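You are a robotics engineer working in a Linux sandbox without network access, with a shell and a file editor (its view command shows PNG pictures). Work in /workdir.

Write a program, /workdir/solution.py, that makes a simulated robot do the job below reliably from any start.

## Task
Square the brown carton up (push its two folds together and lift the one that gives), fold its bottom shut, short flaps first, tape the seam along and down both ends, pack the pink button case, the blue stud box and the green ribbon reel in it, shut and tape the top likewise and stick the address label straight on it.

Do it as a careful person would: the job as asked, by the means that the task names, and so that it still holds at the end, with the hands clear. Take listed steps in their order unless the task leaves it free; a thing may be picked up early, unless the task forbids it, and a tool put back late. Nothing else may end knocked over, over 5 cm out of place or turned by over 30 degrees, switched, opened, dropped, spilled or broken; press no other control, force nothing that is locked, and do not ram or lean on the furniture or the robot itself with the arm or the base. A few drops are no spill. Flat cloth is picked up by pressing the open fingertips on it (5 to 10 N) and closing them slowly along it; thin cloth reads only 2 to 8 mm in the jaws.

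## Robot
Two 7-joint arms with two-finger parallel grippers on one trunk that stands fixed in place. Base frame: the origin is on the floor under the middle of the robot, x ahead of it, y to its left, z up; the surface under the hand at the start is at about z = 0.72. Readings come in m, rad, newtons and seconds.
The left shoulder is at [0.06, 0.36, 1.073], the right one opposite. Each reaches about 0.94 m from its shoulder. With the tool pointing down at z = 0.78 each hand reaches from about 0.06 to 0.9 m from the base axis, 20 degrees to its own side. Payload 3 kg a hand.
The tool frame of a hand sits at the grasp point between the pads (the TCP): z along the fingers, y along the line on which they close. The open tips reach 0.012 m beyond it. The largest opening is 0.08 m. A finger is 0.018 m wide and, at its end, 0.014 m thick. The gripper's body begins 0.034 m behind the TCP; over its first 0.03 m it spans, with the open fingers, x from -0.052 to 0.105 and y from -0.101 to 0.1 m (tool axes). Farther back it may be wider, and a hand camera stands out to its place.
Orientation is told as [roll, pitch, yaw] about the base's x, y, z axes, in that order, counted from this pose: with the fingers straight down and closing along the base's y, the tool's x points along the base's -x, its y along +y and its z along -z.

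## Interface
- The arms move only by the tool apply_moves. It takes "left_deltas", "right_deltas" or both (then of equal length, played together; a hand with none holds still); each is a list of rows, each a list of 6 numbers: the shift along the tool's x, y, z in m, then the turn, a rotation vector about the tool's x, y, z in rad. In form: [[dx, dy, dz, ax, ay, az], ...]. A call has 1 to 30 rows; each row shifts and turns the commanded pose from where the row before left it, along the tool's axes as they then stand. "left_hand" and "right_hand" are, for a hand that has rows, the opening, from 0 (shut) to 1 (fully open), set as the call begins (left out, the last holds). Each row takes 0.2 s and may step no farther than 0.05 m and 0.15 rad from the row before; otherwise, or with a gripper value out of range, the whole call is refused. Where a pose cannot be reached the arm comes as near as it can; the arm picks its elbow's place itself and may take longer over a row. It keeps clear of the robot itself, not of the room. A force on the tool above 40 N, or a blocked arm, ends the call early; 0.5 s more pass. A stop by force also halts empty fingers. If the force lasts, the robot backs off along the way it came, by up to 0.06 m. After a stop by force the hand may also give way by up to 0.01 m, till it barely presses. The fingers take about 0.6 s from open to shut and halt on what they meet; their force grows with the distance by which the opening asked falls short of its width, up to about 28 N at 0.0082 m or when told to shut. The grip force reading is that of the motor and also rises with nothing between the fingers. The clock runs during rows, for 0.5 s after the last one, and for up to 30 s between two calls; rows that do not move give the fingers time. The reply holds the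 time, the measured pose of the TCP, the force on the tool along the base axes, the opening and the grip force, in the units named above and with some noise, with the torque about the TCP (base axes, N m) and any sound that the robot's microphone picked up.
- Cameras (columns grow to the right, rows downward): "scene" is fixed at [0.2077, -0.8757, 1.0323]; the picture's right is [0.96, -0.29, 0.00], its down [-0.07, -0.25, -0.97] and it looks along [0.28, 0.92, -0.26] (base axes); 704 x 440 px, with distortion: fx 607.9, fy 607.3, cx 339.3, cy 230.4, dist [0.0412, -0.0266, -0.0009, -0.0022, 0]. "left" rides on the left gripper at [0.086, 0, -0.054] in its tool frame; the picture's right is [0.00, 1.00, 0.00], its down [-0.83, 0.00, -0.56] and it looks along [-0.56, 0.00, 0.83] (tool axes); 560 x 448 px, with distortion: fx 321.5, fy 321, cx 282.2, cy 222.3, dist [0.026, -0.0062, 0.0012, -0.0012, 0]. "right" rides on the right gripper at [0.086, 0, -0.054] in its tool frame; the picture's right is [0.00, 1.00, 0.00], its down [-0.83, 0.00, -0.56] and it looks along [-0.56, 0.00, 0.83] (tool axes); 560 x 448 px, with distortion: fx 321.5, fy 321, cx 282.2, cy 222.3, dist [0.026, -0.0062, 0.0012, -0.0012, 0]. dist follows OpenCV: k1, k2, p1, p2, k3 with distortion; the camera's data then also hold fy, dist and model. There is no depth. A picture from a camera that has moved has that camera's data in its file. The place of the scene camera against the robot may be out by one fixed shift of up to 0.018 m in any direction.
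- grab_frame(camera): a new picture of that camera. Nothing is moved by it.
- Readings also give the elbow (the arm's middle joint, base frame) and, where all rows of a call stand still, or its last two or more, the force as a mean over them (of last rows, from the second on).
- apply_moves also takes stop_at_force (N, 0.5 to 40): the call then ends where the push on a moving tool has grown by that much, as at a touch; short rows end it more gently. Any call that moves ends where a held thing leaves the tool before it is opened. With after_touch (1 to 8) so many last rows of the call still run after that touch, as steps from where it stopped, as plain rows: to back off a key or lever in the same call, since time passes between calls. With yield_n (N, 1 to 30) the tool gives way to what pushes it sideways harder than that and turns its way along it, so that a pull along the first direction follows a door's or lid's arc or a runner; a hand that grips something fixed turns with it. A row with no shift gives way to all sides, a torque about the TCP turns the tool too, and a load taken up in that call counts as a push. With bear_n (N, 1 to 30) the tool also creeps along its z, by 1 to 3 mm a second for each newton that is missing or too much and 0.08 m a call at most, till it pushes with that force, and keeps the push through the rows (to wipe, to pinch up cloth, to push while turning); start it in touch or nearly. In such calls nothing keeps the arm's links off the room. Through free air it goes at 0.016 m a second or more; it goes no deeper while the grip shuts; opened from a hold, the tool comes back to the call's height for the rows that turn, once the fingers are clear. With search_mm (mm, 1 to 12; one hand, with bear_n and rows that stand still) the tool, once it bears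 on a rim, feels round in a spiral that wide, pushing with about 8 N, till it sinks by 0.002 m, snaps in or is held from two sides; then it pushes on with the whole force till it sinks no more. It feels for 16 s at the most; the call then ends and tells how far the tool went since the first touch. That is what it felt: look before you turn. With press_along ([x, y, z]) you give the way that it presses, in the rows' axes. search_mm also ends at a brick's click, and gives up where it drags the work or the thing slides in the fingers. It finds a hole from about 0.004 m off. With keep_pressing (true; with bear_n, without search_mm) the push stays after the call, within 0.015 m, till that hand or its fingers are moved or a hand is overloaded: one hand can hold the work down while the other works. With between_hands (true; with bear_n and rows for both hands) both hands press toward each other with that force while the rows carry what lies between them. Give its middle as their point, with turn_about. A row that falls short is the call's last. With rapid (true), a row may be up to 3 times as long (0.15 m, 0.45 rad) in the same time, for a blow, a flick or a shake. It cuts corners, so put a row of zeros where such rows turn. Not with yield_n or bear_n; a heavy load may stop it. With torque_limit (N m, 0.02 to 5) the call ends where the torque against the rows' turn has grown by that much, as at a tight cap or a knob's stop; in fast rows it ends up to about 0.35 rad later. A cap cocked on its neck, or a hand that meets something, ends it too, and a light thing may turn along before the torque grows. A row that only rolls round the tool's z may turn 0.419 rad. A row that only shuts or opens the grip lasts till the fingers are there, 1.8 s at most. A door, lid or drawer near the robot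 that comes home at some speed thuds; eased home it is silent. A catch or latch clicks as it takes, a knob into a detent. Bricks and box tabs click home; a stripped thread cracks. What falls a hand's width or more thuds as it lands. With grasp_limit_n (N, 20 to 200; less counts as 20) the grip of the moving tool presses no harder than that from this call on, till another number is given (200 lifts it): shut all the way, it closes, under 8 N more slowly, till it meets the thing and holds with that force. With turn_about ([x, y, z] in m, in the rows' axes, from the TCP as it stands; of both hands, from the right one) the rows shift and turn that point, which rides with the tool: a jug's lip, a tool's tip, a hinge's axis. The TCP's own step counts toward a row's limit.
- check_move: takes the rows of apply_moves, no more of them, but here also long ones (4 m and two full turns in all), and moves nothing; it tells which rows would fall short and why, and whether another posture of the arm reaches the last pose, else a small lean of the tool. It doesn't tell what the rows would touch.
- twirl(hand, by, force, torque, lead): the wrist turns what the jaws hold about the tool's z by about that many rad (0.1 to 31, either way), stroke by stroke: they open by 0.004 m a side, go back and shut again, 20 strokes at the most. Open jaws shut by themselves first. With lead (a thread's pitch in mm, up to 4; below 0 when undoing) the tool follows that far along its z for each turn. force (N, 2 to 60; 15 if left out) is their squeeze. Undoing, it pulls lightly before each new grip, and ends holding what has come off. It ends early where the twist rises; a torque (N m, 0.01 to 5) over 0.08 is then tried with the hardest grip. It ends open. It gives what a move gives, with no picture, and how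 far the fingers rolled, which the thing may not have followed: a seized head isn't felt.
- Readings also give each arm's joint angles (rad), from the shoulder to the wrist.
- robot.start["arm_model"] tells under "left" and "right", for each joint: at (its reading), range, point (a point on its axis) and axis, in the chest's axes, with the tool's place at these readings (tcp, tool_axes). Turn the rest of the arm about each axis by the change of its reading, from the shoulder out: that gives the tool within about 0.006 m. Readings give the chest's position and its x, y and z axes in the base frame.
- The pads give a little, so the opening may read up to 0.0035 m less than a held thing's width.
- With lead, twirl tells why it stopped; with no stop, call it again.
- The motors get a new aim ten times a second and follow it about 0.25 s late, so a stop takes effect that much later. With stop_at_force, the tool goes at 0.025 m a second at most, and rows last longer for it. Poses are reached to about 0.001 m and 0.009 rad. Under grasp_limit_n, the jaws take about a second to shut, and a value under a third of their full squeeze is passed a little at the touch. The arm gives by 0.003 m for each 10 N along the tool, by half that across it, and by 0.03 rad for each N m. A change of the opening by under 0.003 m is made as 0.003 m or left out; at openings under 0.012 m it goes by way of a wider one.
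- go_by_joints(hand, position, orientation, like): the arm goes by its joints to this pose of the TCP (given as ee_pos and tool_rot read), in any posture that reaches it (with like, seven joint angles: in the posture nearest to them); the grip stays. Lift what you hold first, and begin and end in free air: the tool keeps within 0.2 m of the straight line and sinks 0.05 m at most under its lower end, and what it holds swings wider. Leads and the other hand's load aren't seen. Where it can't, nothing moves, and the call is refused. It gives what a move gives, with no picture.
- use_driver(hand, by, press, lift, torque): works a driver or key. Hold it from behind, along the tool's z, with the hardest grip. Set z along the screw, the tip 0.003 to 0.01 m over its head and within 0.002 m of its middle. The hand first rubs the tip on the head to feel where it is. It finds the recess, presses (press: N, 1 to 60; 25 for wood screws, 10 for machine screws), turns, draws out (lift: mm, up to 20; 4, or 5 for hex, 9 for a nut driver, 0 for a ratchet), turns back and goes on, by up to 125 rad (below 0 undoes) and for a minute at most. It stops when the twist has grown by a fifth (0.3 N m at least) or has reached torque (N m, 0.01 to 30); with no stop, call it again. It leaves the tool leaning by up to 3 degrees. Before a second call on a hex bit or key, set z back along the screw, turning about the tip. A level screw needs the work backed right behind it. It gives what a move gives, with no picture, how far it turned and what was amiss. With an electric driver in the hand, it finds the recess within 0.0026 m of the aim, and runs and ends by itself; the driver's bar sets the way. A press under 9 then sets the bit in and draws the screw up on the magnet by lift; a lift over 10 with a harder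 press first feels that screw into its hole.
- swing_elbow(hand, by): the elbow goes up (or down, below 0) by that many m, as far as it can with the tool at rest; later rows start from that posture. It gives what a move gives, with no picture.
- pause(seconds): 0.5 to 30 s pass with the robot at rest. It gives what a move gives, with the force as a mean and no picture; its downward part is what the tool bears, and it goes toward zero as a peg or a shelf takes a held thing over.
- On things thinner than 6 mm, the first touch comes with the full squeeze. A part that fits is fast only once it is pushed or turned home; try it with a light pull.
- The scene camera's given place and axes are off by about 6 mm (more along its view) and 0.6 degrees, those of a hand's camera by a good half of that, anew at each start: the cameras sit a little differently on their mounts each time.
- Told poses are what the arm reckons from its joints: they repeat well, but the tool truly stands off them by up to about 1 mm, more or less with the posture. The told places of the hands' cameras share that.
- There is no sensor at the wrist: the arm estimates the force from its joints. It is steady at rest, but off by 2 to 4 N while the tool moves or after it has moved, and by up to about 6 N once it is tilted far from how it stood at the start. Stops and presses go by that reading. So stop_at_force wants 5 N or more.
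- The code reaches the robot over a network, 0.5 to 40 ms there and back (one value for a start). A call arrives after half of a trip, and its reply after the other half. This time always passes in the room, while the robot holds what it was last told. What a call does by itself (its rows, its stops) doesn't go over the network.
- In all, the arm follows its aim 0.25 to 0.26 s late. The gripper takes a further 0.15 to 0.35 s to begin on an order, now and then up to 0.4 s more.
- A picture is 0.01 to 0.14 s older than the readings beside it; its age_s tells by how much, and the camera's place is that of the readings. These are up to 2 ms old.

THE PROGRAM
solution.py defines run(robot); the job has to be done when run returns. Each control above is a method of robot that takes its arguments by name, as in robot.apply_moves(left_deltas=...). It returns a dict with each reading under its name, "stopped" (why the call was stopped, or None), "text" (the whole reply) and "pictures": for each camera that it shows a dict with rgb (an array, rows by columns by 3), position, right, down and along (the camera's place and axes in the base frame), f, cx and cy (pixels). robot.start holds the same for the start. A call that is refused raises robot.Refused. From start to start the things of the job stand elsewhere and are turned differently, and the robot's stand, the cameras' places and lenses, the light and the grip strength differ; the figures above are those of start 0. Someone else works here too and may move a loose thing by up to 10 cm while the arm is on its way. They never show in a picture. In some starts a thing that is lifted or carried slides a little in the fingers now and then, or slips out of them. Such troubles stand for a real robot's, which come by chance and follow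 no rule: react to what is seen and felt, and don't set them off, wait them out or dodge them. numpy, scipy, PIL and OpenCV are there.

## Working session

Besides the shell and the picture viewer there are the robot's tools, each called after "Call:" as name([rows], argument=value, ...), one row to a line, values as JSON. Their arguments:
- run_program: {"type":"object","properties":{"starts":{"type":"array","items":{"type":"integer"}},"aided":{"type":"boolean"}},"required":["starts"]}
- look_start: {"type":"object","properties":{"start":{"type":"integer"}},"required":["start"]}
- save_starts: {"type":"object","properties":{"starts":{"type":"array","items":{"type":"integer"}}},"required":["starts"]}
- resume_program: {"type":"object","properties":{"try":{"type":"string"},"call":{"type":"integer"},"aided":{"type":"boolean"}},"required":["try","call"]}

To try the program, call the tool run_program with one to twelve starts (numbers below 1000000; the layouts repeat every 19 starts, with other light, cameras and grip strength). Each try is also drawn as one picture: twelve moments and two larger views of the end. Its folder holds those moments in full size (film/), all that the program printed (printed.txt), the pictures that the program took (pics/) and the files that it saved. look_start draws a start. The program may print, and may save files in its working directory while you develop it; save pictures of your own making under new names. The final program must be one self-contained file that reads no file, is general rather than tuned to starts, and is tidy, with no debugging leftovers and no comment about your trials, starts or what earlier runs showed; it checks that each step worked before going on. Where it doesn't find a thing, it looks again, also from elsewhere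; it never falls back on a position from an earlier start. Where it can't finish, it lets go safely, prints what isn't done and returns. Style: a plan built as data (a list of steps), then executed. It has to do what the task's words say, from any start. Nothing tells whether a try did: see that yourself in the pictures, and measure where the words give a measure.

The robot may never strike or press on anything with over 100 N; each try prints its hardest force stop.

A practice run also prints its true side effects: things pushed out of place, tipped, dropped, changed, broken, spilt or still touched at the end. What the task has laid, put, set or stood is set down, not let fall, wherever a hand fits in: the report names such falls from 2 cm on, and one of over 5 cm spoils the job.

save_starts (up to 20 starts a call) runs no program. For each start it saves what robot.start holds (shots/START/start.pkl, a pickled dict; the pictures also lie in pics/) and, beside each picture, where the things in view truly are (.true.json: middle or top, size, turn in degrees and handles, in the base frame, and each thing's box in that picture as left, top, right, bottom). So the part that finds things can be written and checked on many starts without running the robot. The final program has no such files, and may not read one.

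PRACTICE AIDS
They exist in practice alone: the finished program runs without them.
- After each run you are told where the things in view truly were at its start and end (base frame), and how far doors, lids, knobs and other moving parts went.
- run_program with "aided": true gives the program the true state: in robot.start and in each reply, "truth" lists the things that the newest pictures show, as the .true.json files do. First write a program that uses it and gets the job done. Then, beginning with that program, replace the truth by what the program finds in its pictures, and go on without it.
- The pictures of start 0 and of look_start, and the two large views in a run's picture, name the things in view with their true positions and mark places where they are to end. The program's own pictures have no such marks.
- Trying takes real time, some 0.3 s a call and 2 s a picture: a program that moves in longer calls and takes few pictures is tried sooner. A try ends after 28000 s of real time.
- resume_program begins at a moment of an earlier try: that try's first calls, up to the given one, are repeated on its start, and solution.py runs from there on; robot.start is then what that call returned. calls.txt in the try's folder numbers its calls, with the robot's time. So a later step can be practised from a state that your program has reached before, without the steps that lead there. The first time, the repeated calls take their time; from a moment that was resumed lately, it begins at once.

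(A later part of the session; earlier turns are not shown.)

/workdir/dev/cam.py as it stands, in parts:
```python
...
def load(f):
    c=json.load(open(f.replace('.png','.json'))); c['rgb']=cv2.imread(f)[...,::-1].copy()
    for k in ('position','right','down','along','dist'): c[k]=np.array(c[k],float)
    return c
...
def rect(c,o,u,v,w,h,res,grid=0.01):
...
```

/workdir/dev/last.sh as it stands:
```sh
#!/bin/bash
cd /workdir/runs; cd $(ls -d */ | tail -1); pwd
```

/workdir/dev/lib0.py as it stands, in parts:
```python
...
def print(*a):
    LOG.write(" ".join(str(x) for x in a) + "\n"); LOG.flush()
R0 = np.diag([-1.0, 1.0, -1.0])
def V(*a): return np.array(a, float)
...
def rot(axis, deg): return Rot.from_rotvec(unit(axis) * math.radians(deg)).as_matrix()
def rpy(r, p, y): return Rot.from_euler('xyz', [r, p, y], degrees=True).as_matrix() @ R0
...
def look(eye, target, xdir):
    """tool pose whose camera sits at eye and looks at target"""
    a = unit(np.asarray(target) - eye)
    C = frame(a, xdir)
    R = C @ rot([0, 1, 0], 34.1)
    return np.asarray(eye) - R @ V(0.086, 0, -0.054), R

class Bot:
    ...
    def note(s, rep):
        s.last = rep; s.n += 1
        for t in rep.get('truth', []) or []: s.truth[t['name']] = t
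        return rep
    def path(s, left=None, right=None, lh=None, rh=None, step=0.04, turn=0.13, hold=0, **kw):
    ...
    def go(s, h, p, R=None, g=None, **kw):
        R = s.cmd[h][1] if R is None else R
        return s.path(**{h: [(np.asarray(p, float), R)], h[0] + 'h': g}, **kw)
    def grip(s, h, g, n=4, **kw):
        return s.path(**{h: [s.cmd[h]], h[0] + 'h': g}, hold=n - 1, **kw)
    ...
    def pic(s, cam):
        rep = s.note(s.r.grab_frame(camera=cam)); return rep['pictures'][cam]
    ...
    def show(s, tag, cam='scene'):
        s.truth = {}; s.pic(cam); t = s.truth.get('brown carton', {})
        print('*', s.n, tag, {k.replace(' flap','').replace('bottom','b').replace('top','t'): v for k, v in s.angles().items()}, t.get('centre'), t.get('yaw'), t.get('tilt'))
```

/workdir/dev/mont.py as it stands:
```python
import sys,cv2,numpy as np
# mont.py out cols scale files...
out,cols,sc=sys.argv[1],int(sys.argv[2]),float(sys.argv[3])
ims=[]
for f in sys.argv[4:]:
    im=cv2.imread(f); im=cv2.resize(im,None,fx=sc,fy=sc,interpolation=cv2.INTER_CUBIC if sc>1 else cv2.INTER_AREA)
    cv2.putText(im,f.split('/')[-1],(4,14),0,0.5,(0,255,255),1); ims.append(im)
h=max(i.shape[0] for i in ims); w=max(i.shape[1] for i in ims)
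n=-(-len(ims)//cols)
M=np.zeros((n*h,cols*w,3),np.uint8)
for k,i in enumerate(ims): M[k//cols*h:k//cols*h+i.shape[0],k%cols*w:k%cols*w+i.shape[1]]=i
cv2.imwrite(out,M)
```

Call:
resume_program(try="007_start8", call=25, aided=true)

```text
start 8: the program ran to its end; ended at 50 s after 24 calls; force stops 3, the hardest at 41 N; side effects: none; picture: runs/008_start8/film.png
truly, at the start (base frame, m): brown carton middle [0.363, -0.041, 0.722], turned -88.0 degrees; pink button case middle [0.306, 0.15, 0.735], turned 86.0 degrees; brown carton inside top [0.321, -0.042, 0.793], turned -88.0 degrees; blue stud box middle [0.434, 0.137, 0.736], turned -11.0 degrees; green ribbon reel middle [0.577, -0.101, 0.734], turned -7.0 degrees; address label middle [0.553, 0.198, 0.795], turned -106.0 degrees; label feeder middle [0.578, 0.191, 0.757], turned -106.0 degrees; brown carton back top flap middle [0.452, -0.177, 0.731], turned to 0.0 degrees (shut 90.0, open 0.0); leaflet middle [0.743, -0.11, 0.853], turned -90.0 degrees; brown carton back wall middle [0.368, -0.181, 0.731], turned to 178.0 degrees (shut 90.0, open 0.0); brown carton front top flap middle [0.447, -0.038, 0.722], turned to 0.0 degrees (shut 90.0, open 0.0); brown carton left top flap middle [0.441, -0.003, 0.728], turned to 0.0 degrees (shut 90.0, open 0.0); red tape gun middle [0.467, -0.401, 0.749], turned 3.0 degrees; brown carton left wall middle [0.362, -0.006, 0.728], turned to 2.0 degrees (shut 90.0, open 0.0); brown carton back bottom flap middle [0.285, -0.184, 0.731], turned to 0.0 degrees (shut 90.0, open 0.0); brown carton front bottom flap middle [0.279, -0.044, 0.722], turned to 0.0 degrees (shut 90.0, open 0.0)
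truly, at the end (base frame, m): brown carton middle [0.364, -0.043, 0.722], turned -88.0 degrees; pink button case middle [0.306, 0.15, 0.735], turned 86.0 degrees; blue stud box middle [0.434, 0.137, 0.736], turned -11.0 degrees; green ribbon reel middle [0.577, -0.101, 0.734], turned -7.0 degrees; address label middle [0.553, 0.198, 0.795], turned -106.0 degrees; brown carton left wall middle [0.362, -0.005, 0.742], turned to 13.9 degrees (shut 90.0, open 0.0); brown carton left bottom flap middle [0.282, -0.008, 0.742], turned to 0.0 degrees (shut 90.0, open 0.0); brown carton left top flap middle [0.442, -0.002, 0.742], turned to 0.0 degrees (shut 90.0, open 0.0); brown carton back wall middle [0.369, -0.178, 0.759], turned to 166.1 degrees (shut 90.0, open 0.0); brown carton front bottom flap middle [0.28, -0.046, 0.722], turned to 0.1 degrees (shut 90.0, open 0.0); brown carton front top flap middle [0.447, -0.039, 0.722], turned to 0.1 degrees (shut 90.0, open 0.0); red tape gun middle [0.467, -0.401, 0.749], turned 3.0 degrees; brown carton back bottom flap middle [0.285, -0.182, 0.759], turned to 0.0 degrees (shut 90.0, open 0.0); brown carton back top flap middle [0.453, -0.175, 0.759], turned to 0.0 degrees (shut 90.0, open 0.0); label feeder middle [0.578, 0.191, 0.757], turned -106.0 degrees; rubber pad middle [0.337, -0.57, 0.724], turned -90.0 degrees
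truly, parts that move: brown carton back top flap turns from 90 (shut) to 0 (open) degrees: 0 at the start, 0 to 0 on the way, 0 at the end; brown carton back wall turns from 90 (shut) to 0 (open) degrees: 178 at the start, 126.5 to 178 on the way, 166.1 at the end; brown carton front top flap turns from 90 (shut) to 0 (open) degrees: 0 at the start, 0 to 0.1 on the way, 0.1 at the end; brown carton left top flap turns from 90 (shut) to 0 (open) degrees: 0 at the start, 0 to 0 on the way, 0 at the end; brown carton left wall turns from 90 (shut) to 0 (open) degrees: 2 at the start, 2 to 53.5 on the way, 13.9 at the end; brown carton back bottom flap turns from 90 (shut) to 0 (open) degrees: 0 at the start, 0 to 0 on the way, 0 at the end; brown carton front bottom flap turns from 90 (shut) to 0 (open) degrees: 0 at the start, 0 to 0.1 on the way, 0.1 at the end; brown carton left bottom flap turns from 90 (shut) to 0 (open) degrees: 0 at the start, 0 to 0 on the way, 0 at the end
```

```bash
cd $(/workdir/dev/last.sh); pwd; sed 's/ g=.*//; s/.back b.*\(.back wall[^,]*\),.*}/\1/' log.txt
```

```text
/workdir/runs/008_start8
  [1] l p=[0.359  0.0733 0.7333] e=[ 0.3  2.8 -0.3] 0.5d F=[-0.2 32.1 11. ]
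  [1] r p=[ 0.3734 -0.2921  0.77  ] e=[ 0.9 -3.5  2.3] 0.3d F=[  1.1 -36.6   7.4]
* 2 15 {'back wall': 164.2 [0.363, -0.041, 0.722] -88.0 0
  [3] l p=[0.3589 0.0734 0.7334] e=[ 0.3  0.9 -0.2] 0.3d F=[-0.2 29.   9.7]
  [3] r p=[ 0.373  -0.2887  0.7816] e=[ 0.5 -1.7  2.4] 0.2d F=[  1.6 -28.8   8.4]
* 4 20 {'back wall': 159.2 [0.363, -0.041, 0.722] -88.0 0
  STOP 5 stopped in row 4 (right hand): the force on the tool passed its limit at 41 N (the readings are from after the stop); the commanded pose is now the measured one
  [5] l p=[0.3587 0.0757 0.7335] e=[0. 0. 0.] 0.0d F=[0.2 4.1 1.4]
  [5] r p=[ 0.3738 -0.2866  0.789 ] e=[0. 0. 0.] 0.0d F=[ 1.6 -6.8  0.7]
* 6 30 {'back wall': 160.1 [0.363, -0.039, 0.725] -88.0 2
  [7] l p=[0.359  0.0775 0.7334] e=[ 0.4  3.  -0.2] 0.2d F=[-0.9 11.9  3.4]
  [7] r p=[ 0.373  -0.2638  0.8191] e=[ 1.6 -4.8  3.8] 0.3d F=[  1.7 -21.1  14. ]
* 8 40 {'back wall': 141.4 [0.363, -0.038, 0.722] -88.0 0
  [9] l p=[0.3588 0.0784 0.7336] e=[ 0.2  3.9 -0. ] 0.3d F=[-0.3 14.3  3.3]
  [9] r p=[ 0.372  -0.2379  0.8439] e=[ 1.5 -2.9  5.7] 0.1d F=[  2.7 -17.7  19.4]
* 10 55 {'back wall': 126.5 [0.363, -0.038, 0.722] -88.0 0
  [13] r p=[ 0.3729 -0.2554  0.8285] e=[ 1.8 -3.1  4.9] 0.4d F=[  1.9 -17.   16.5]
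* 14 45 {'back wall': 136.2 [0.363, -0.038, 0.722] -88.0 0
  [15] r p=[ 0.3728 -0.2706  0.8093] e=[ 1.1 -3.7  3. ] 0.3d F=[  1.9 -16.8  12.8]
* 16 35 {'back wall': 146.4 [0.363, -0.037, 0.722] -88.0 0
  [17] r p=[ 0.3734 -0.2813  0.7891] e=[ 1.3 -3.1  2.5] 0.2d F=[  2.  -15.    7.3]
* 18 25 {'back wall': 155.9 [0.363, -0.037, 0.722] -88.0 0
  [19] r p=[ 0.3732 -0.289   0.7669] e=[ 0.8 -3.   1.6] 0.2d F=[  2.2 -13.7   4.4]
* 20 15 {'back wall': 165.6 [0.363, -0.037, 0.722] -88.0 0
  [21] r p=[ 0.3727 -0.314   0.7653] e=[ 0.3  2.  -0. ] 0.3d F=[1.4 2.2 0.4]
* 22 released {'back wall': 166.1 [0.364, -0.043, 0.722] -88.0 0
* 24 later {'back wall': 166.1 [0.364, -0.043, 0.722] -88.0 0
```

```bash
cd /workdir/dev; cat > e2.py <<'E'
def run(robot):
    b = Bot(robot)
    c = V(0.363, -0.041, 0.72); Rc = rot([0, 0, 1], 2.2)
    W = lambda a, u, z: c + Rc @ V(a, u, z)
    def L(u, z, tilt):
        R = Rc @ rot([1, 0, 0], -tilt) @ rpy(0, 0, -90)
        return W(0, u, z) - R @ V(-0.009, 0, 0.012), R
    def Rr(u, z, tilt):
        R = Rc @ rot([1, 0, 0], tilt) @ rpy(0, 0, -90)
        return W(0, u, z) - R @ V(0.009, 0, 0.012), R
    def arc(a, r):
        t = math.radians(a); return Rr(-0.105 - r * math.cos(t), 0.0035 + r * math.sin(t), 20)
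    for a, r in ((15, 0.138), (20, 0.140), (30, 0.141), (45, 0.141), (58, 0.141)):
        b.path(left=[L(0.107, 0.004, 8)], right=[arc(a, r)], step=0.004, hold=1)
        b.show(a, 'right')
    b.path(right=[arc(50, 0.17)], step=0.02)
    b.show('released', 'right')
    b.note(robot.pause(seconds=5)); b.show('later', 'right')
    b.pic('left'); b.pic('scene')
E
cat lib0.py e2.py > ../solution.py
```

```text
(no output)
```

Call:
resume_program(try="007_start8", call=25, aided=true)

```text
start 8: the program ran to its end; ended at 43 s after 16 calls; force stops 0; side effects: carton right is still touched; carton back is still touched; carton left is still touched; picture: runs/009_start8/film.png
truly, at the start (base frame, m): brown carton middle [0.363, -0.041, 0.722], turned -88.0 degrees; pink button case middle [0.306, 0.15, 0.735], turned 86.0 degrees; brown carton inside top [0.321, -0.042, 0.793], turned -88.0 degrees; blue stud box middle [0.434, 0.137, 0.736], turned -11.0 degrees; green ribbon reel middle [0.577, -0.101, 0.734], turned -7.0 degrees; address label middle [0.553, 0.198, 0.795], turned -106.0 degrees; label feeder middle [0.578, 0.191, 0.757], turned -106.0 degrees; brown carton back top flap middle [0.452, -0.177, 0.731], turned to 0.0 degrees (shut 90.0, open 0.0); leaflet middle [0.743, -0.11, 0.853], turned -90.0 degrees; brown carton back wall middle [0.368, -0.181, 0.731], turned to 178.0 degrees (shut 90.0, open 0.0); brown carton front top flap middle [0.447, -0.038, 0.722], turned to 0.0 degrees (shut 90.0, open 0.0); brown carton left top flap middle [0.441, -0.003, 0.728], turned to 0.0 degrees (shut 90.0, open 0.0); red tape gun middle [0.467, -0.401, 0.749], turned 3.0 degrees; brown carton left wall middle [0.362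, -0.006, 0.728], turned to 2.0 degrees (shut 90.0, open 0.0); brown carton back bottom flap middle [0.285, -0.184, 0.731], turned to 0.0 degrees (shut 90.0, open 0.0); brown carton front bottom flap middle [0.279, -0.044, 0.722], turned to 0.0 degrees (shut 90.0, open 0.0)
truly, at the end (base frame, m): brown carton middle [0.363, -0.048, 0.736], turned -88.0 degrees; pink button case middle [0.306, 0.15, 0.735], turned 86.0 degrees; blue stud box middle [0.434, 0.137, 0.736], turned -11.0 degrees; green ribbon reel middle [0.577, -0.101, 0.734], turned -7.0 degrees; address label middle [0.553, 0.198, 0.795], turned -106.0 degrees; brown carton left wall middle [0.361, 0.009, 0.775], turned to 38.2 degrees (shut 90.0, open 0.0); brown carton left bottom flap middle [0.281, 0.006, 0.775], turned to 0.0 degrees (shut 90.0, open 0.0); brown carton left top flap middle [0.441, 0.013, 0.775], turned to 0.0 degrees (shut 90.0, open 0.0); brown carton right bottom flap middle [0.29, -0.205, 0.802], turned to -0.0 degrees (shut 90.0, open 0.0); brown carton back wall middle [0.367, -0.144, 0.841], turned to 141.8 degrees (shut 90.0, open 0.0); brown carton front bottom flap middle [0.279, -0.052, 0.736], turned to 0.1 degrees (shut 90.0, open 0.0); brown carton front top flap middle [0.447, -0.044, 0.736], turned to 0.0 degrees (shut 90.0, open 0.0); brown carton back bottom flap middle [0.283, -0.148, 0.841], turned to 0.0 degrees (shut 90.0, open 0.0); brown carton back top flap middle [0.451, -0.141, 0.841], turned to 0.0 degrees (shut 90.0, open 0.0); red tape gun middle [0.467, -0.401, 0.749], turned 3.0 degrees; label feeder middle [0.578, 0.191, 0.757], turned -106.0 degrees
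truly, parts that move: brown carton back top flap turns from 90 (shut) to 0 (open) degrees: 0 at the start, 0 to 0 on the way, 0 at the end; brown carton back wall turns from 90 (shut) to 0 (open) degrees: 178 at the start, 118.8 to 178 on the way, 141.8 at the end; brown carton front top flap turns from 90 (shut) to 0 (open) degrees: 0 at the start, 0 to 0 on the way, 0 at the end; brown carton left top flap turns from 90 (shut) to 0 (open) degrees: 0 at the start, 0 to 0 on the way, 0 at the end; brown carton left wall turns from 90 (shut) to 0 (open) degrees: 2 at the start, 2 to 61.2 on the way, 38.2 at the end; brown carton back bottom flap turns from 90 (shut) to 0 (open) degrees: 0 at the start, 0 to 0 on the way, 0 at the end; brown carton front bottom flap turns from 90 (shut) to 0 (open) degrees: 0 at the start, 0 to 0.1 on the way, 0.1 at the end; brown carton left bottom flap turns from 90 (shut) to 0 (open) degrees: 0 at the start, 0 to 0 on the way, 0 at the end
```

```bash
cd $(/workdir/dev/last.sh); pwd; sed 's/ g=.*//; s/.back b.*\(.back wall[^,]*\),.*}/\1/' log.txt
```

```text
/workdir/runs/009_start8
  [1] l p=[0.3589 0.0735 0.7334] e=[ 0.4 -3.  -1.2] 0.2d F=[ 2.5 19.8  8.1]
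  [1] r p=[ 0.3732 -0.2926  0.768 ] e=[ 0.6 -0.9  0.6] 0.1d F=[  1.7 -30.2   3.7]
* 2 15 {'back wall': 165.0 [0.363, -0.041, 0.722] -88.0 0
  [3] l p=[0.3589 0.0736 0.7334] e=[ 0.4 -2.9 -1.2] 0.2d F=[ 2.7 19.9  7.7]
  [3] r p=[ 0.3732 -0.2894  0.7804] e=[0.6 0.5 0.8] 0.2d F=[  0.9 -21.6   5.3]
* 4 20 {'back wall': 159.7 [0.364, -0.041, 0.722] -88.0 0
  [5] l p=[0.3588 0.0734 0.7334] e=[ 0.3 -3.1 -1.2] 0.3d F=[ 2.3 19.1  7.7]
  [5] r p=[ 0.3727 -0.2782  0.8041] e=[0.5 2.3 1.9] 0.4d F=[  2.6 -18.8   9.4]
* 6 30 {'back wall': 148.8 [0.364, -0.042, 0.722] -88.0 0
  [7] l p=[0.3588 0.0733 0.7334] e=[ 0.3 -3.2 -1.2] 0.4d F=[ 1.8 18.9  7.2]
  [7] r p=[ 0.3721 -0.2545  0.8346] e=[0.8 3.6 3.2] 0.6d F=[  1.7 -13.4  10.9]
* 8 45 {'back wall': 132.7 [0.364, -0.042, 0.722] -88.0 0
  [9] l p=[0.3584 0.0725 0.7338] e=[-0.1 -4.  -0.8] 1.5d F=[-1.6 16.3  7.7]
  [9] r p=[ 0.3707 -0.2293  0.8543] e=[0.3 3.8 3. ] 0.7d F=[  3.7 -11.5   7.7]
* 10 58 {'back wall': 118.8 [0.363, -0.045, 0.722] -87.0 0
  [11] r p=[ 0.3709 -0.2611  0.8622] e=[-0.8  6.6  0.3] 0.9d F=[ 1.3 -1.2 -0.3]
* 12 released {'back wall': 141.8 [0.363, -0.048, 0.736] -88.0 8
* 14 later {'back wall': 141.8 [0.363, -0.048, 0.736] -88.0 8
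```

```bash
cd /workdir/dev; cat > e4.py <<'E'
def run(robot):
    b = Bot(robot)
    Rg = rot([0, 0, 1], 3.0); og = V(0.467, -0.401, 0.749) - Rg @ V(-0.1415, 0.0505, 0)
    gp = V(-0.182, 0.033, 0); Rt = R0.copy()     # tool pose in the gun frame
    def tool(o, R): return o + R @ gp, R @ Rt
    p, R = tool(og, Rg)
    b.go('right', p + V(0, 0, 0.08), R, g=0.6); b.note(robot.pause(seconds=1)); print(b.last['text'])
    b.pic('right')
    b.go('right', p, R, step=0.02); b.grip('right', 0, 6); b.pic('right')
    b.go('right', p + V(0, 0, 0.1), R, step=0.01); b.note(robot.pause(seconds=1)); print(b.last['text']); b.pic('right')
    print(b.truth['red tape gun'])
    def upright(beta): return rot([0, 1, 0], beta) @ rot([1, 0, 0], 90)
    b.go('right', V(0.45, -0.3, 1.0), R)
    b.path(right=[tool(V(0.56, -0.12, 0.85), upright(50))]); b.pic('right'); print(b.truth['red tape gun'])
    b.note(robot.pause(seconds=1)); print(b.last['text'])
    p, R = look(V(0.42, 0.15, 0.86), V(0.42, -0.12, 0.76), V(0, 0.3, -1))
    b.go('left', p, R); b.pic('left'); print(b.truth['red tape gun'])
    b.path(right=[tool(V(0.45, -0.12, 0.76), upright(50))]); b.pic('left')
    b.path(right=[tool(V(0.45, -0.12, 0.73), upright(50))], stop_at_force=6); print(b.last['text']); b.pic('left')
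E
cat lib0.py e4.py > ../solution.py
```

```text
(no output)
```

Call:
run_program(starts=[8], aided=true)

```text
start 8: the program ran to its end; ended at 24 s after 19 calls; force stops 0; side effects: tape gun is still touched; picture: runs/010_start8/film.png
truly, at the start (base frame, m): brown carton middle [0.363, -0.041, 0.722], turned -88.0 degrees; pink button case middle [0.306, 0.15, 0.735], turned 86.0 degrees; brown carton inside top [0.321, -0.042, 0.793], turned -88.0 degrees; blue stud box middle [0.434, 0.137, 0.736], turned -11.0 degrees; green ribbon reel middle [0.577, -0.101, 0.734], turned -7.0 degrees; address label middle [0.553, 0.198, 0.795], turned -106.0 degrees; label feeder middle [0.578, 0.191, 0.757], turned -106.0 degrees; brown carton back top flap middle [0.452, -0.177, 0.731], turned to 0.0 degrees (shut 90.0, open 0.0); leaflet middle [0.743, -0.11, 0.853], turned -90.0 degrees; brown carton back wall middle [0.368, -0.181, 0.731], turned to 178.0 degrees (shut 90.0, open 0.0); brown carton front top flap middle [0.447, -0.038, 0.722], turned to 0.0 degrees (shut 90.0, open 0.0); brown carton left top flap middle [0.441, -0.003, 0.728], turned to 0.0 degrees (shut 90.0, open 0.0); red tape gun middle [0.467, -0.401, 0.749], turned 3.0 degrees; brown carton left wall middle [0.362, -0.006, 0.728], turned to 2.0 degrees (shut 90.0, open 0.0); brown carton back bottom flap middle [0.285, -0.184, 0.731], turned to 0.0 degrees (shut 90.0, open 0.0); brown carton front bottom flap middle [0.279, -0.044, 0.722], turned to 0.0 degrees (shut 90.0, open 0.0)
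truly, at the end (base frame, m): brown carton middle [0.363, -0.041, 0.722], turned -88.0 degrees; pink button case middle [0.306, 0.15, 0.735], turned 86.0 degrees; brown carton inside top [0.321, -0.042, 0.793], turned -88.0 degrees; blue stud box middle [0.434, 0.137, 0.736], turned -11.0 degrees; green ribbon reel middle [0.577, -0.101, 0.734], turned -7.0 degrees; address label middle [0.553, 0.198, 0.795], turned -106.0 degrees; red tape gun middle [0.398, -0.12, 0.885], turned 1.0 degrees; brown carton left top flap middle [0.441, -0.003, 0.728], turned to 0.0 degrees (shut 90.0, open 0.0); brown carton left wall middle [0.362, -0.006, 0.728], turned to 2.0 degrees (shut 90.0, open 0.0); brown carton front top flap middle [0.447, -0.038, 0.722], turned to 0.0 degrees (shut 90.0, open 0.0); brown carton back wall middle [0.368, -0.181, 0.731], turned to 178.0 degrees (shut 90.0, open 0.0); brown carton back bottom flap middle [0.285, -0.184, 0.731], turned to 0.0 degrees (shut 90.0, open 0.0); brown carton left bottom flap middle [0.282, -0.009, 0.728], turned to 0.0 degrees (shut 90.0, open 0.0); brown carton back top flap middle [0.452, -0.177, 0.73], turned to 0.6 degrees (shut 90.0, open 0.0); brown carton front bottom flap middle [0.279, -0.044, 0.722], turned to 0.0 degrees (shut 90.0, open 0.0); label feeder middle [0.578, 0.191, 0.757], turned -106.0 degrees
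truly, parts that move: brown carton back top flap turns from 90 (shut) to 0 (open) degrees: 0 at the start, 0 to 0.6 on the way, 0.6 at the end; brown carton back wall turns from 90 (shut) to 0 (open) degrees: 178 at the start, 178 to 178 on the way, 178 at the end; brown carton front top flap turns from 90 (shut) to 0 (open) degrees: 0 at the start, 0 to 0 on the way, 0 at the end; brown carton left top flap turns from 90 (shut) to 0 (open) degrees: 0 at the start, 0 to 0 on the way, 0 at the end; brown carton left wall turns from 90 (shut) to 0 (open) degrees: 2 at the start, 2 to 2 on the way, 2 at the end; brown carton back bottom flap turns from 90 (shut) to 0 (open) degrees: 0 at the start, 0 to 0 on the way, 0 at the end; brown carton front bottom flap turns from 90 (shut) to 0 (open) degrees: 0 at the start, 0 to 0 on the way, 0 at the end; brown carton right top flap turns from 90 (shut) to 0 (open) degrees: -0 at the start, -0 to -0 on the way, -0 at the end
```

```bash
cd $(/workdir/dev/last.sh); pwd; grep -v '^left\|^chest\|elbow\|allow\|joint a\|ee_pos\|tool_rot' log.txt;  python3 /workdir/dev/mont.py /tmp/a.png 3 1.1 $(ls pics/*.png | tail -n 6)
```

```text
/workdir/runs/010_start8
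  [1] r p=[ 0.427  -0.4209  0.8287] e=[-0.5 -0.3 -0.3] 0.0d F=[ 0.9 -0.3  0.7] g=0.048 q=[ 0.06  0.06 -0.21  2.81  0.05  0.27 -0.25]
t: 4.2
right_wrist_force: [0.8, -0.3, 0.8]
right_mean force: [0.81, -0.34, 0.73]
right_wrist_torque: [-0.01, -0.05, -0.05]
right_finger_gap: 0.048
right_gripper_force: 0.1
  [4] r p=[ 0.4277 -0.4203  0.7486] e=[ 0.2  0.3 -0.4] 0.0d F=[ 1.7 -0.4  1.5] g=0.048 q=[-0.08  0.38 -0.02  2.74  0.26  0.03 -0.41]
  [5] r p=[ 0.427  -0.4209  0.7487] e=[-0.5 -0.3 -0.3] 0.0d F=[0.3 0.4 1.5] g=0.0218 q=[-0.08  0.37 -0.02  2.74  0.26  0.03 -0.41]
  [7] r p=[ 0.4274 -0.4208  0.8493] e=[-0.1 -0.2  0.3] 0.3d F=[-0.1 -0.1 -5.1] g=0.0218 q=[ 0.07 -0.02 -0.23  2.81 -0.    0.35 -0.22]
t: 11.7
right_wrist_force: [-0.1, 0.0, -5.1]
right_mean force: [-0.03, -0.01, -5.05]
right_wrist_torque: [-0.12, 0.03, 0.03]
right_finger_gap: 0.0218
right_gripper_force: 30.3
{'name': 'red tape gun', 'centre': [0.467, -0.401, 0.849], 'size': [0.307, 0.125, 0.058], 'yaw': 3.0, 'tilt': 0, 'foot_top_z': [0.82, 0.879], 'handles': [[0.375, -0.423, 0.849]]}
  [10] r p=[ 0.45   -0.3002  1.    ] e=[ 0.  -0.2  0. ] 0.3d F=[ 0.1 -0.6 -3.3] g=0.0218 q=[ 0.22 -0.37 -0.07  2.66 -0.03  0.86  0.12]
  [11] r p=[ 0.4684 -0.12    1.0106] e=[ 0.1  0.  -0. ] 0.2d F=[ 2.5  2.3 -1.1] g=0.0218 q=[ 0.39  0.08 -0.3   2.55  1.66  1.55 -0.19]
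{'name': 'red tape gun', 'centre': [0.508, -0.12, 0.99], 'size': [0.307, 0.125, 0.058], 'yaw': 0.0, 'tilt': 90, 'foot_top_z': [0.832, 1.148], 'handles': [[0.434, -0.12, 1.05]]}
t: 18.0
right_wrist_force: [2.7, 2.4, -1.1]
right_mean force: [2.71, 2.44, -1.08]
right_wrist_torque: [-0.23, -0.03, 0.05]
right_finger_gap: 0.0218
right_gripper_force: 29.6
  [14] l p=[0.4197 0.0484 0.8663] e=[-0.3 -0.2  0.2] 0.4d F=[-0.5 -2.  -0.6] g=0.08 q=[ 0.32  0.16  0.36  2.52  1.44  0.42 -2.25]
{'name': 'red tape gun', 'centre': [0.508, -0.12, 0.99], 'size': [0.307, 0.125, 0.058], 'yaw': 0.0, 'tilt': 90, 'foot_top_z': [0.832, 1.147], 'handles': [[0.434, -0.121, 1.05]]}
  [16] r p=[ 0.3586 -0.1203  0.9208] e=[ 0.3 -0.3  0.2] 0.1d F=[ 3.   2.1 -0.9] g=0.0218 q=[ 0.39  0.18 -0.27  2.79  1.7   1.6  -0.52]
  STOP 18 stopped in row 1 (right hand): the force on the tool changed by as much as was asked; the commanded pose now lies on the row's line, as far along as the tool got
  [18] r p=[ 0.359  -0.1194  0.9054] e=[0. 0. 0.] 0.0d F=[3.7 2.2 0.1] g=0.0218 q=[ 0.38  0.24 -0.26  2.77  1.71  1.61 -0.56]
t: 24.2
right_wrist_force: [3.7, 2.2, 0.1]
right_wrist_torque: [-0.19, -0.12, 0.35]
right_finger_gap: 0.0218
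right_gripper_force: 30.0
stopped in row 1 (right hand): the force on the tool changed by as much as was asked; the commanded pose now lies on the row's line, as far along as the tool got
```

View /tmp/a.png

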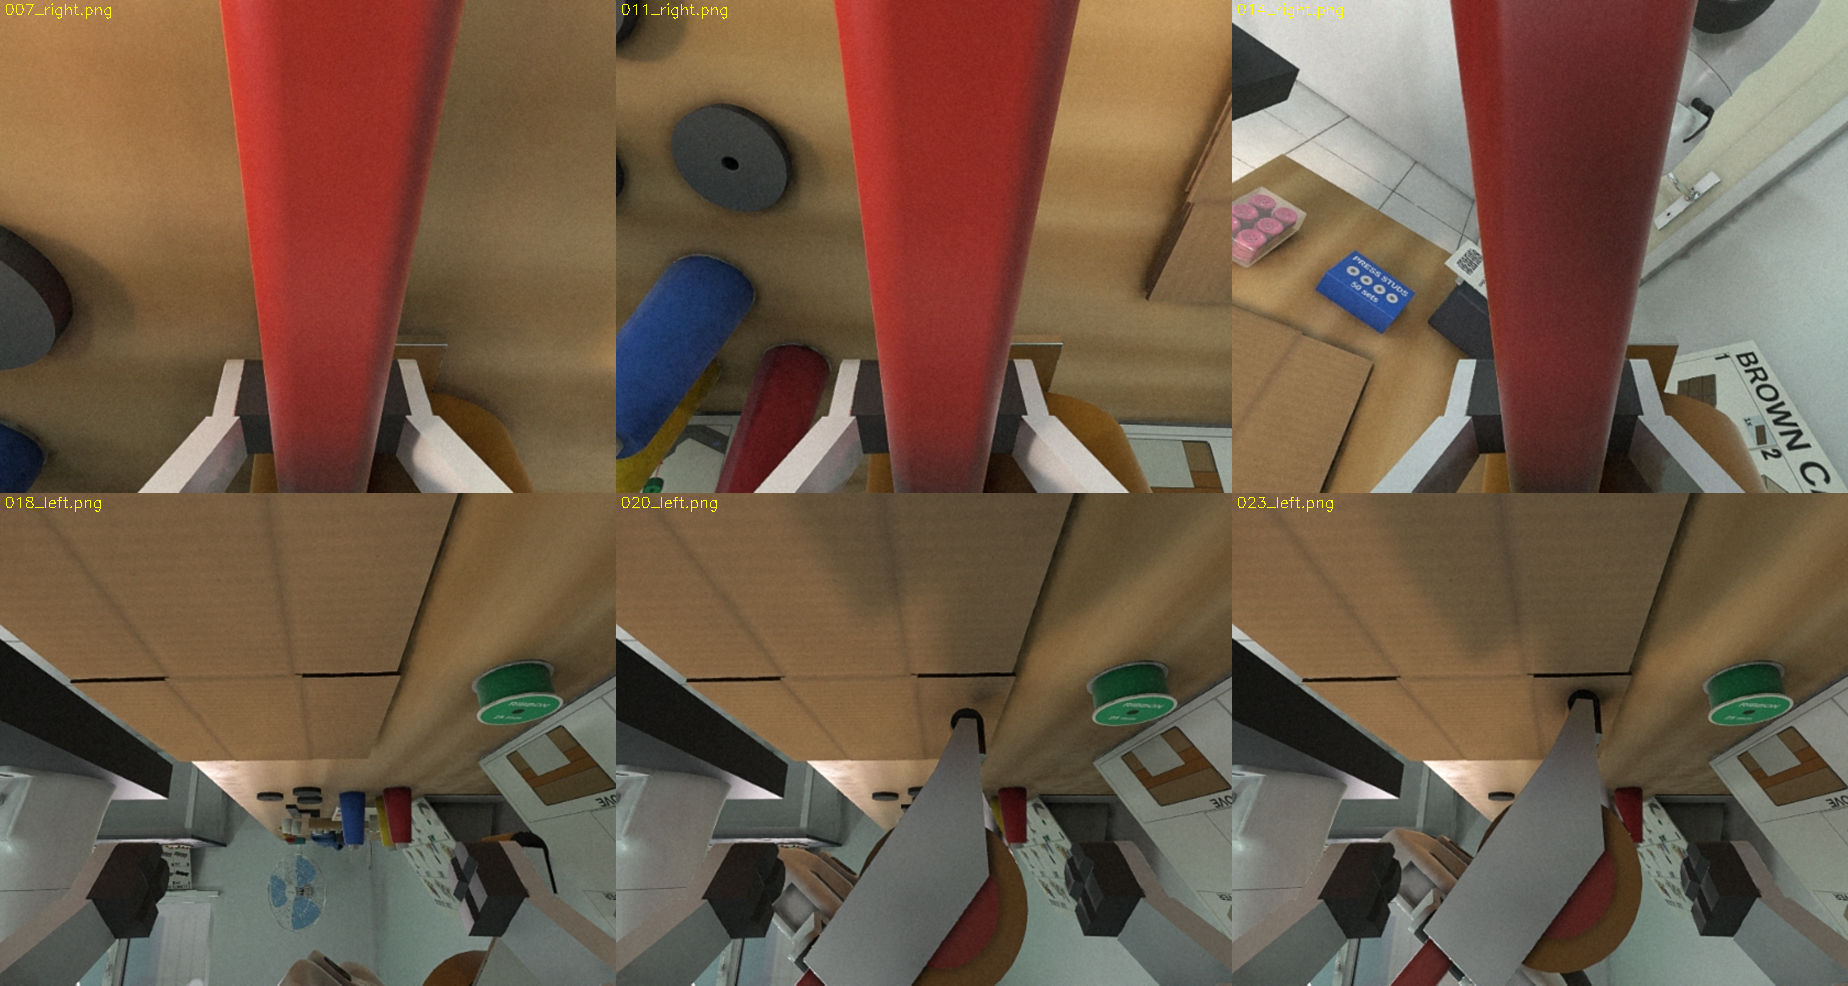

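```bash
cd /workdir/dev; cat > e4.py <<'E'
def run(robot):
    b = Bot(robot)
    gp = V(-0.182, 0.033, 0); Rt = R0.copy()     # tool pose in the gun frame
    def tool(o, R): return o + R @ gp, R @ Rt
    def upright(beta): return rot([0, 1, 0], beta) @ rot([1, 0, 0], 90)
    def rep(tag):
        print('   ', tag, b.last['right_wrist_torque'], [l for l in b.last['text'].split('\n') if 'sound' in l or 'hear' in l])
        b.show(tag, 'left'); print('   ', b.truth.get('red tape gun')); print('   ', [n for n in b.truth if 'tape' in n])
    b.path(right=[tool(V(0.45, -0.12, 0.742), upright(50))], hold=2); rep('press')
    b.path(right=[tool(V(0.43, -0.12, 0.742), upright(50))], step=0.004); rep('drag')
    b.path(right=[tool(V(0.38, -0.12, 0.742), upright(50))], step=0.006); rep('drag')
    b.path(right=[tool(V(0.38, -0.12, 0.742), upright(90))], turn=0.05); rep('tilt')
    b.path(right=[tool(V(0.36, -0.12, 0.742), upright(90))], step=0.004); rep('drag')
    b.path(right=[tool(V(0.36, -0.12, 0.78), upright(90))], step=0.004); rep('lift')
E
cat lib0.py e4.py > ../solution.py
```

```text
(no output)
```

Call:
resume_program(try="010_start8", call=18, aided=true)

```text
start 8: the program ran to its end; ended at 37 s after 12 calls; force stops 0; side effects: tape gun is still touched; picture: runs/011_start8/film.png
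truly, at the start (base frame, m): brown carton middle [0.363, -0.041, 0.722], turned -88.0 degrees; pink button case middle [0.306, 0.15, 0.735], turned 86.0 degrees; brown carton inside top [0.321, -0.042, 0.793], turned -88.0 degrees; blue stud box middle [0.434, 0.137, 0.736], turned -11.0 degrees; green ribbon reel middle [0.577, -0.101, 0.734], turned -7.0 degrees; address label middle [0.553, 0.198, 0.795], turned -106.0 degrees; label feeder middle [0.578, 0.191, 0.757], turned -106.0 degrees; brown carton back top flap middle [0.452, -0.177, 0.731], turned to 0.0 degrees (shut 90.0, open 0.0); leaflet middle [0.743, -0.11, 0.853], turned -90.0 degrees; brown carton back wall middle [0.368, -0.181, 0.731], turned to 178.0 degrees (shut 90.0, open 0.0); brown carton front top flap middle [0.447, -0.038, 0.722], turned to 0.0 degrees (shut 90.0, open 0.0); brown carton left top flap middle [0.441, -0.003, 0.728], turned to 0.0 degrees (shut 90.0, open 0.0); red tape gun middle [0.467, -0.401, 0.749], turned 3.0 degrees; brown carton left wall middle [0.362, -0.006, 0.728], turned to 2.0 degrees (shut 90.0, open 0.0); brown carton back bottom flap middle [0.285, -0.184, 0.731], turned to 0.0 degrees (shut 90.0, open 0.0); brown carton front bottom flap middle [0.279, -0.044, 0.722], turned to 0.0 degrees (shut 90.0, open 0.0)
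truly, at the end (base frame, m): brown carton middle [0.363, -0.041, 0.722], turned -88.0 degrees; pink button case middle [0.306, 0.15, 0.735], turned 86.0 degrees; brown carton inside top [0.321, -0.042, 0.793], turned -88.0 degrees; blue stud box middle [0.434, 0.137, 0.736], turned -11.0 degrees; green ribbon reel middle [0.577, -0.101, 0.734], turned -7.0 degrees; address label middle [0.553, 0.198, 0.795], turned -106.0 degrees; red tape gun middle [0.409, -0.121, 0.922], turned -167.0 degrees; brown carton left top flap middle [0.441, -0.003, 0.728], turned to 0.0 degrees (shut 90.0, open 0.0); brown carton left wall middle [0.362, -0.006, 0.728], turned to 2.0 degrees (shut 90.0, open 0.0); brown carton front top flap middle [0.447, -0.038, 0.722], turned to 0.2 degrees (shut 90.0, open 0.0); brown carton left bottom flap middle [0.282, -0.009, 0.728], turned to 0.0 degrees (shut 90.0, open 0.0); brown carton front bottom flap middle [0.279, -0.044, 0.722], turned to 0.0 degrees (shut 90.0, open 0.0); brown carton back wall middle [0.368, -0.181, 0.731], turned to 178.0 degrees (shut 90.0, open 0.0); label feeder middle [0.578, 0.191, 0.757], turned -106.0 degrees; brown carton back top flap middle [0.452, -0.177, 0.73], turned to 0.3 degrees (shut 90.0, open 0.0); brown carton back bottom flap middle [0.285, -0.184, 0.731], turned to 0.0 degrees (shut 90.0, open 0.0)
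truly, parts that move: brown carton back top flap turns from 90 (shut) to 0 (open) degrees: 0 at the start, 0 to 0.6 on the way, 0.3 at the end; brown carton back wall turns from 90 (shut) to 0 (open) degrees: 178 at the start, 178 to 178 on the way, 178 at the end; brown carton front top flap turns from 90 (shut) to 0 (open) degrees: 0 at the start, 0 to 0.2 on the way, 0.2 at the end; brown carton left top flap turns from 90 (shut) to 0 (open) degrees: 0 at the start, 0 to 0 on the way, 0 at the end; brown carton left wall turns from 90 (shut) to 0 (open) degrees: 2 at the start, 2 to 2 on the way, 2 at the end; brown carton back bottom flap turns from 90 (shut) to 0 (open) degrees: 0 at the start, 0 to 0 on the way, 0 at the end; brown carton front bottom flap turns from 90 (shut) to 0 (open) degrees: 0 at the start, 0 to 0 on the way, 0 at the end; brown carton left bottom flap turns from 90 (shut) to 0 (open) degrees: 0 at the start, 0 to 0 on the way, 0 at the end
```

```bash
cd $(/workdir/dev/last.sh); pwd; sed 's/{.back b.*}//' log.txt;  python3 /workdir/dev/mont.py /tmp/a.png 3 1.1 $(ls pics/*.png | tail -n 6)
```

```text
/workdir/runs/011_start8
  [1] r p=[ 0.3583 -0.1198  0.9042] e=[0.  0.2 1.6] 0.8d F=[3.  1.8 5.9] g=0.0218 q=[ 0.38  0.25 -0.26  2.77  1.71  1.62 -0.57]
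    press [-0.23, -0.55, 0.33] []
* 2 press  [0.363, -0.041, 0.722] -88.0 0
    {'name': 'red tape gun', 'centre': [0.398, -0.12, 0.884], 'size': [0.307, 0.125, 0.058], 'yaw': 1.0, 'tilt': 90, 'foot_top_z': [0.727, 1.041], 'handles': [[0.324, -0.121, 0.943]]}
    ['red tape gun']
  [3] r p=[ 0.3377 -0.1205  0.9039] e=[-0.6 -0.5  1.3] 0.9d F=[4.9 2.8 5.1] g=0.0218 q=[ 0.39  0.22 -0.25  2.82  1.71  1.61 -0.6 ]
    drag [-0.4, -0.54, 0.36] []
* 4 drag  [0.363, -0.041, 0.722] -88.0 0
    {'name': 'red tape gun', 'centre': [0.377, -0.121, 0.884], 'size': [0.307, 0.125, 0.058], 'yaw': 0.0, 'tilt': 90, 'foot_top_z': [0.727, 1.041], 'handles': [[0.303, -0.121, 0.943]]}
    ['red tape gun']
  [5] r p=[ 0.2877 -0.1201  0.904 ] e=[-0.6 -0.1  1.4] 0.9d F=[3.7 3.2 5.8] g=0.0218 q=[ 0.39  0.16 -0.24  2.95  1.73  1.6  -0.67]
    drag [-0.4, -0.72, 0.34] []
* 6 drag  [0.363, -0.041, 0.722] -88.0 0
    {'name': 'red tape gun', 'centre': [0.328, -0.12, 0.884], 'size': [0.307, 0.125, 0.058], 'yaw': 0.0, 'tilt': 90, 'foot_top_z': [0.727, 1.041], 'handles': [[0.253, -0.121, 0.943]]}
    ['red tape gun']
  [7] r p=[ 0.4122 -0.1209  0.9236] e=[-0.8 -0.9 -0.4] 0.4d F=[2.5 3.8 3. ] g=0.0222 q=[ 0.34  0.25 -0.24  2.65  1.69  1.6   0.26]
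    tilt [-0.37, -0.07, 0.23] []
* 8 tilt  [0.363, -0.041, 0.722] -88.0 0
    {'name': 'red tape gun', 'centre': [0.428, -0.121, 0.884], 'size': [0.307, 0.125, 0.058], 'yaw': -172.0, 'tilt': 90, 'foot_top_z': [0.729, 1.04], 'handles': [[0.413, -0.121, 0.978]]}
    ['red tape gun']
  [9] r p=[ 0.3924 -0.1208  0.9241] e=[-0.6 -0.8  0.1] 0.5d F=[3.4 3.6 3.5] g=0.0218 q=[ 0.34  0.22 -0.23  2.7   1.7   1.6   0.24]
    drag [-0.23, -0.04, 0.17] []
* 10 drag  [0.363, -0.041, 0.722] -88.0 0
    {'name': 'red tape gun', 'centre': [0.409, -0.121, 0.885], 'size': [0.307, 0.125, 0.058], 'yaw': -176.0, 'tilt': 90, 'foot_top_z': [0.731, 1.039], 'handles': [[0.393, -0.121, 0.979]]}
    ['red tape gun']
  [11] r p=[ 0.3923 -0.1202  0.9612] e=[-0.7 -0.2 -0.8] 0.2d F=[ 2.6  2.8 -1.5] g=0.0218 q=[ 0.34  0.07 -0.23  2.74  1.68  1.55  0.33]
    lift [-0.33, -0.11, 0.17] []
* 12 lift  [0.363, -0.041, 0.722] -88.0 0
    {'name': 'red tape gun', 'centre': [0.409, -0.121, 0.922], 'size': [0.307, 0.125, 0.058], 'yaw': -167.0, 'tilt': 90, 'foot_top_z': [0.768, 1.076], 'handles': [[0.392, -0.121, 1.016]]}
    ['red tape gun']
```

View /tmp/a.png

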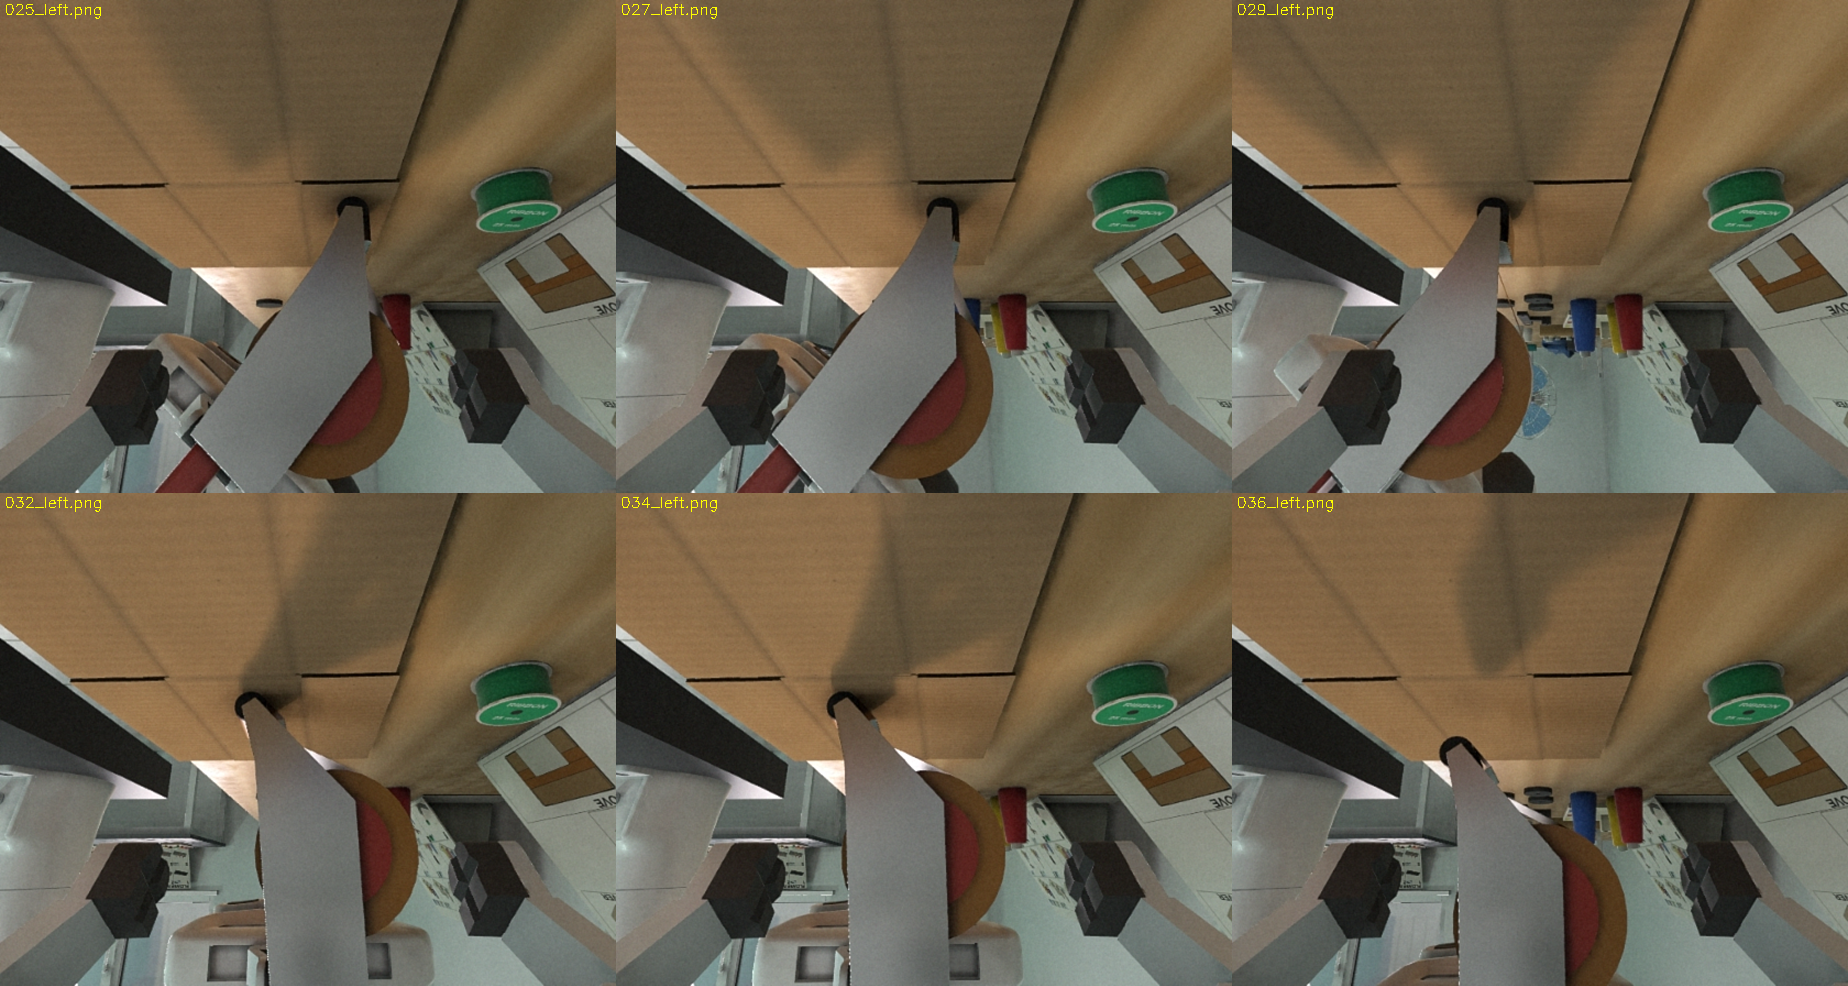

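```bash
cd /workdir; cat > /tmp/t3.py <<'E'
import json,pickle,glob
for i in range(19):
    d={}
    for f in glob.glob(f'shots/{i}/pics/*.true.json'):
        for t in json.load(open(f))['things']: d[t['name']]=t
    for n in d:
        if 'cone' in n or n=='leaflet': print(i,n,d[n]['centre'],d[n]['size'],d[n]['yaw'],end=' | ')
    print()
E
python3 /tmp/t3.py; cd dev; python3 -c "
from cam import *
ims=[]
for i in (1,4,6,9,11,13):
    c=load(f'../shots/{i}/pics/000_scene.png')
    ims.append(rect(c,[0.95,0.45,0.72],[0,-1,0],[-1,0,0],1.2,0.9,0.002,0.1))
cv2.imwrite('/tmp/a.png',np.vstack([np.hstack(ims[:3]),np.hstack(ims[3:])]))
"
```

```text
1 leaflet [0.793, -0.16, 0.853] [0.42, 0.193, 0.265] -90.0 | 
2 leaflet [0.73, -0.221, 0.853] [0.42, 0.193, 0.265] -90.0 | 2 red thread cone [0.582, -0.618, 0.774] [0.054, 0.054, 0.108] -90.0 | 2 blue thread cone [0.502, -0.66, 0.774] [0.054, 0.054, 0.108] -90.0 | 2 yellow thread cone [0.582, -0.703, 0.774] [0.054, 0.054, 0.108] -90.0 | 
3 leaflet [0.743, -0.26, 0.853] [0.42, 0.193, 0.265] -90.0 | 3 red thread cone [0.582, -0.668, 0.774] [0.054, 0.054, 0.108] -90.0 | 
4 leaflet [0.793, -0.16, 0.853] [0.42, 0.193, 0.265] -90.0 | 

6 leaflet [0.743, -0.16, 0.853] [0.42, 0.193, 0.265] -90.0 | 

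8 leaflet [0.743, -0.11, 0.853] [0.42, 0.193, 0.265] -90.0 | 
9 leaflet [0.828, -0.256, 0.853] [0.42, 0.193, 0.265] -94.0 | 

11 leaflet [0.843, -0.21, 0.853] [0.42, 0.193, 0.265] -90.0 | 


14 leaflet [0.743, -0.21, 0.853] [0.42, 0.193, 0.265] -90.0 | 
15 leaflet [0.743, -0.31, 0.853] [0.42, 0.193, 0.265] -90.0 | 15 red thread cone [0.582, -0.718, 0.774] [0.054, 0.054, 0.108] -90.0 | 
16 leaflet [0.743, -0.16, 0.853] [0.42, 0.193, 0.265] -90.0 | 16 red thread cone [0.582, -0.568, 0.774] [0.054, 0.054, 0.108] -90.0 | 
17 leaflet [0.743, -0.21, 0.853] [0.42, 0.193, 0.265] -90.0 | 17 red thread cone [0.582, -0.618, 0.774] [0.054, 0.054, 0.108] -90.0 | 17 blue thread cone [0.502, -0.66, 0.774] [0.054, 0.054, 0.108] -90.0 | 17 yellow thread cone [0.582, -0.703, 0.774] [0.054, 0.054, 0.108] -90.0 | 
18 leaflet [0.746, -0.242, 0.853] [0.42, 0.193, 0.265] -91.0 | 18 red thread cone [0.582, -0.668, 0.774] [0.054, 0.054, 0.108] -90.0 | 
```

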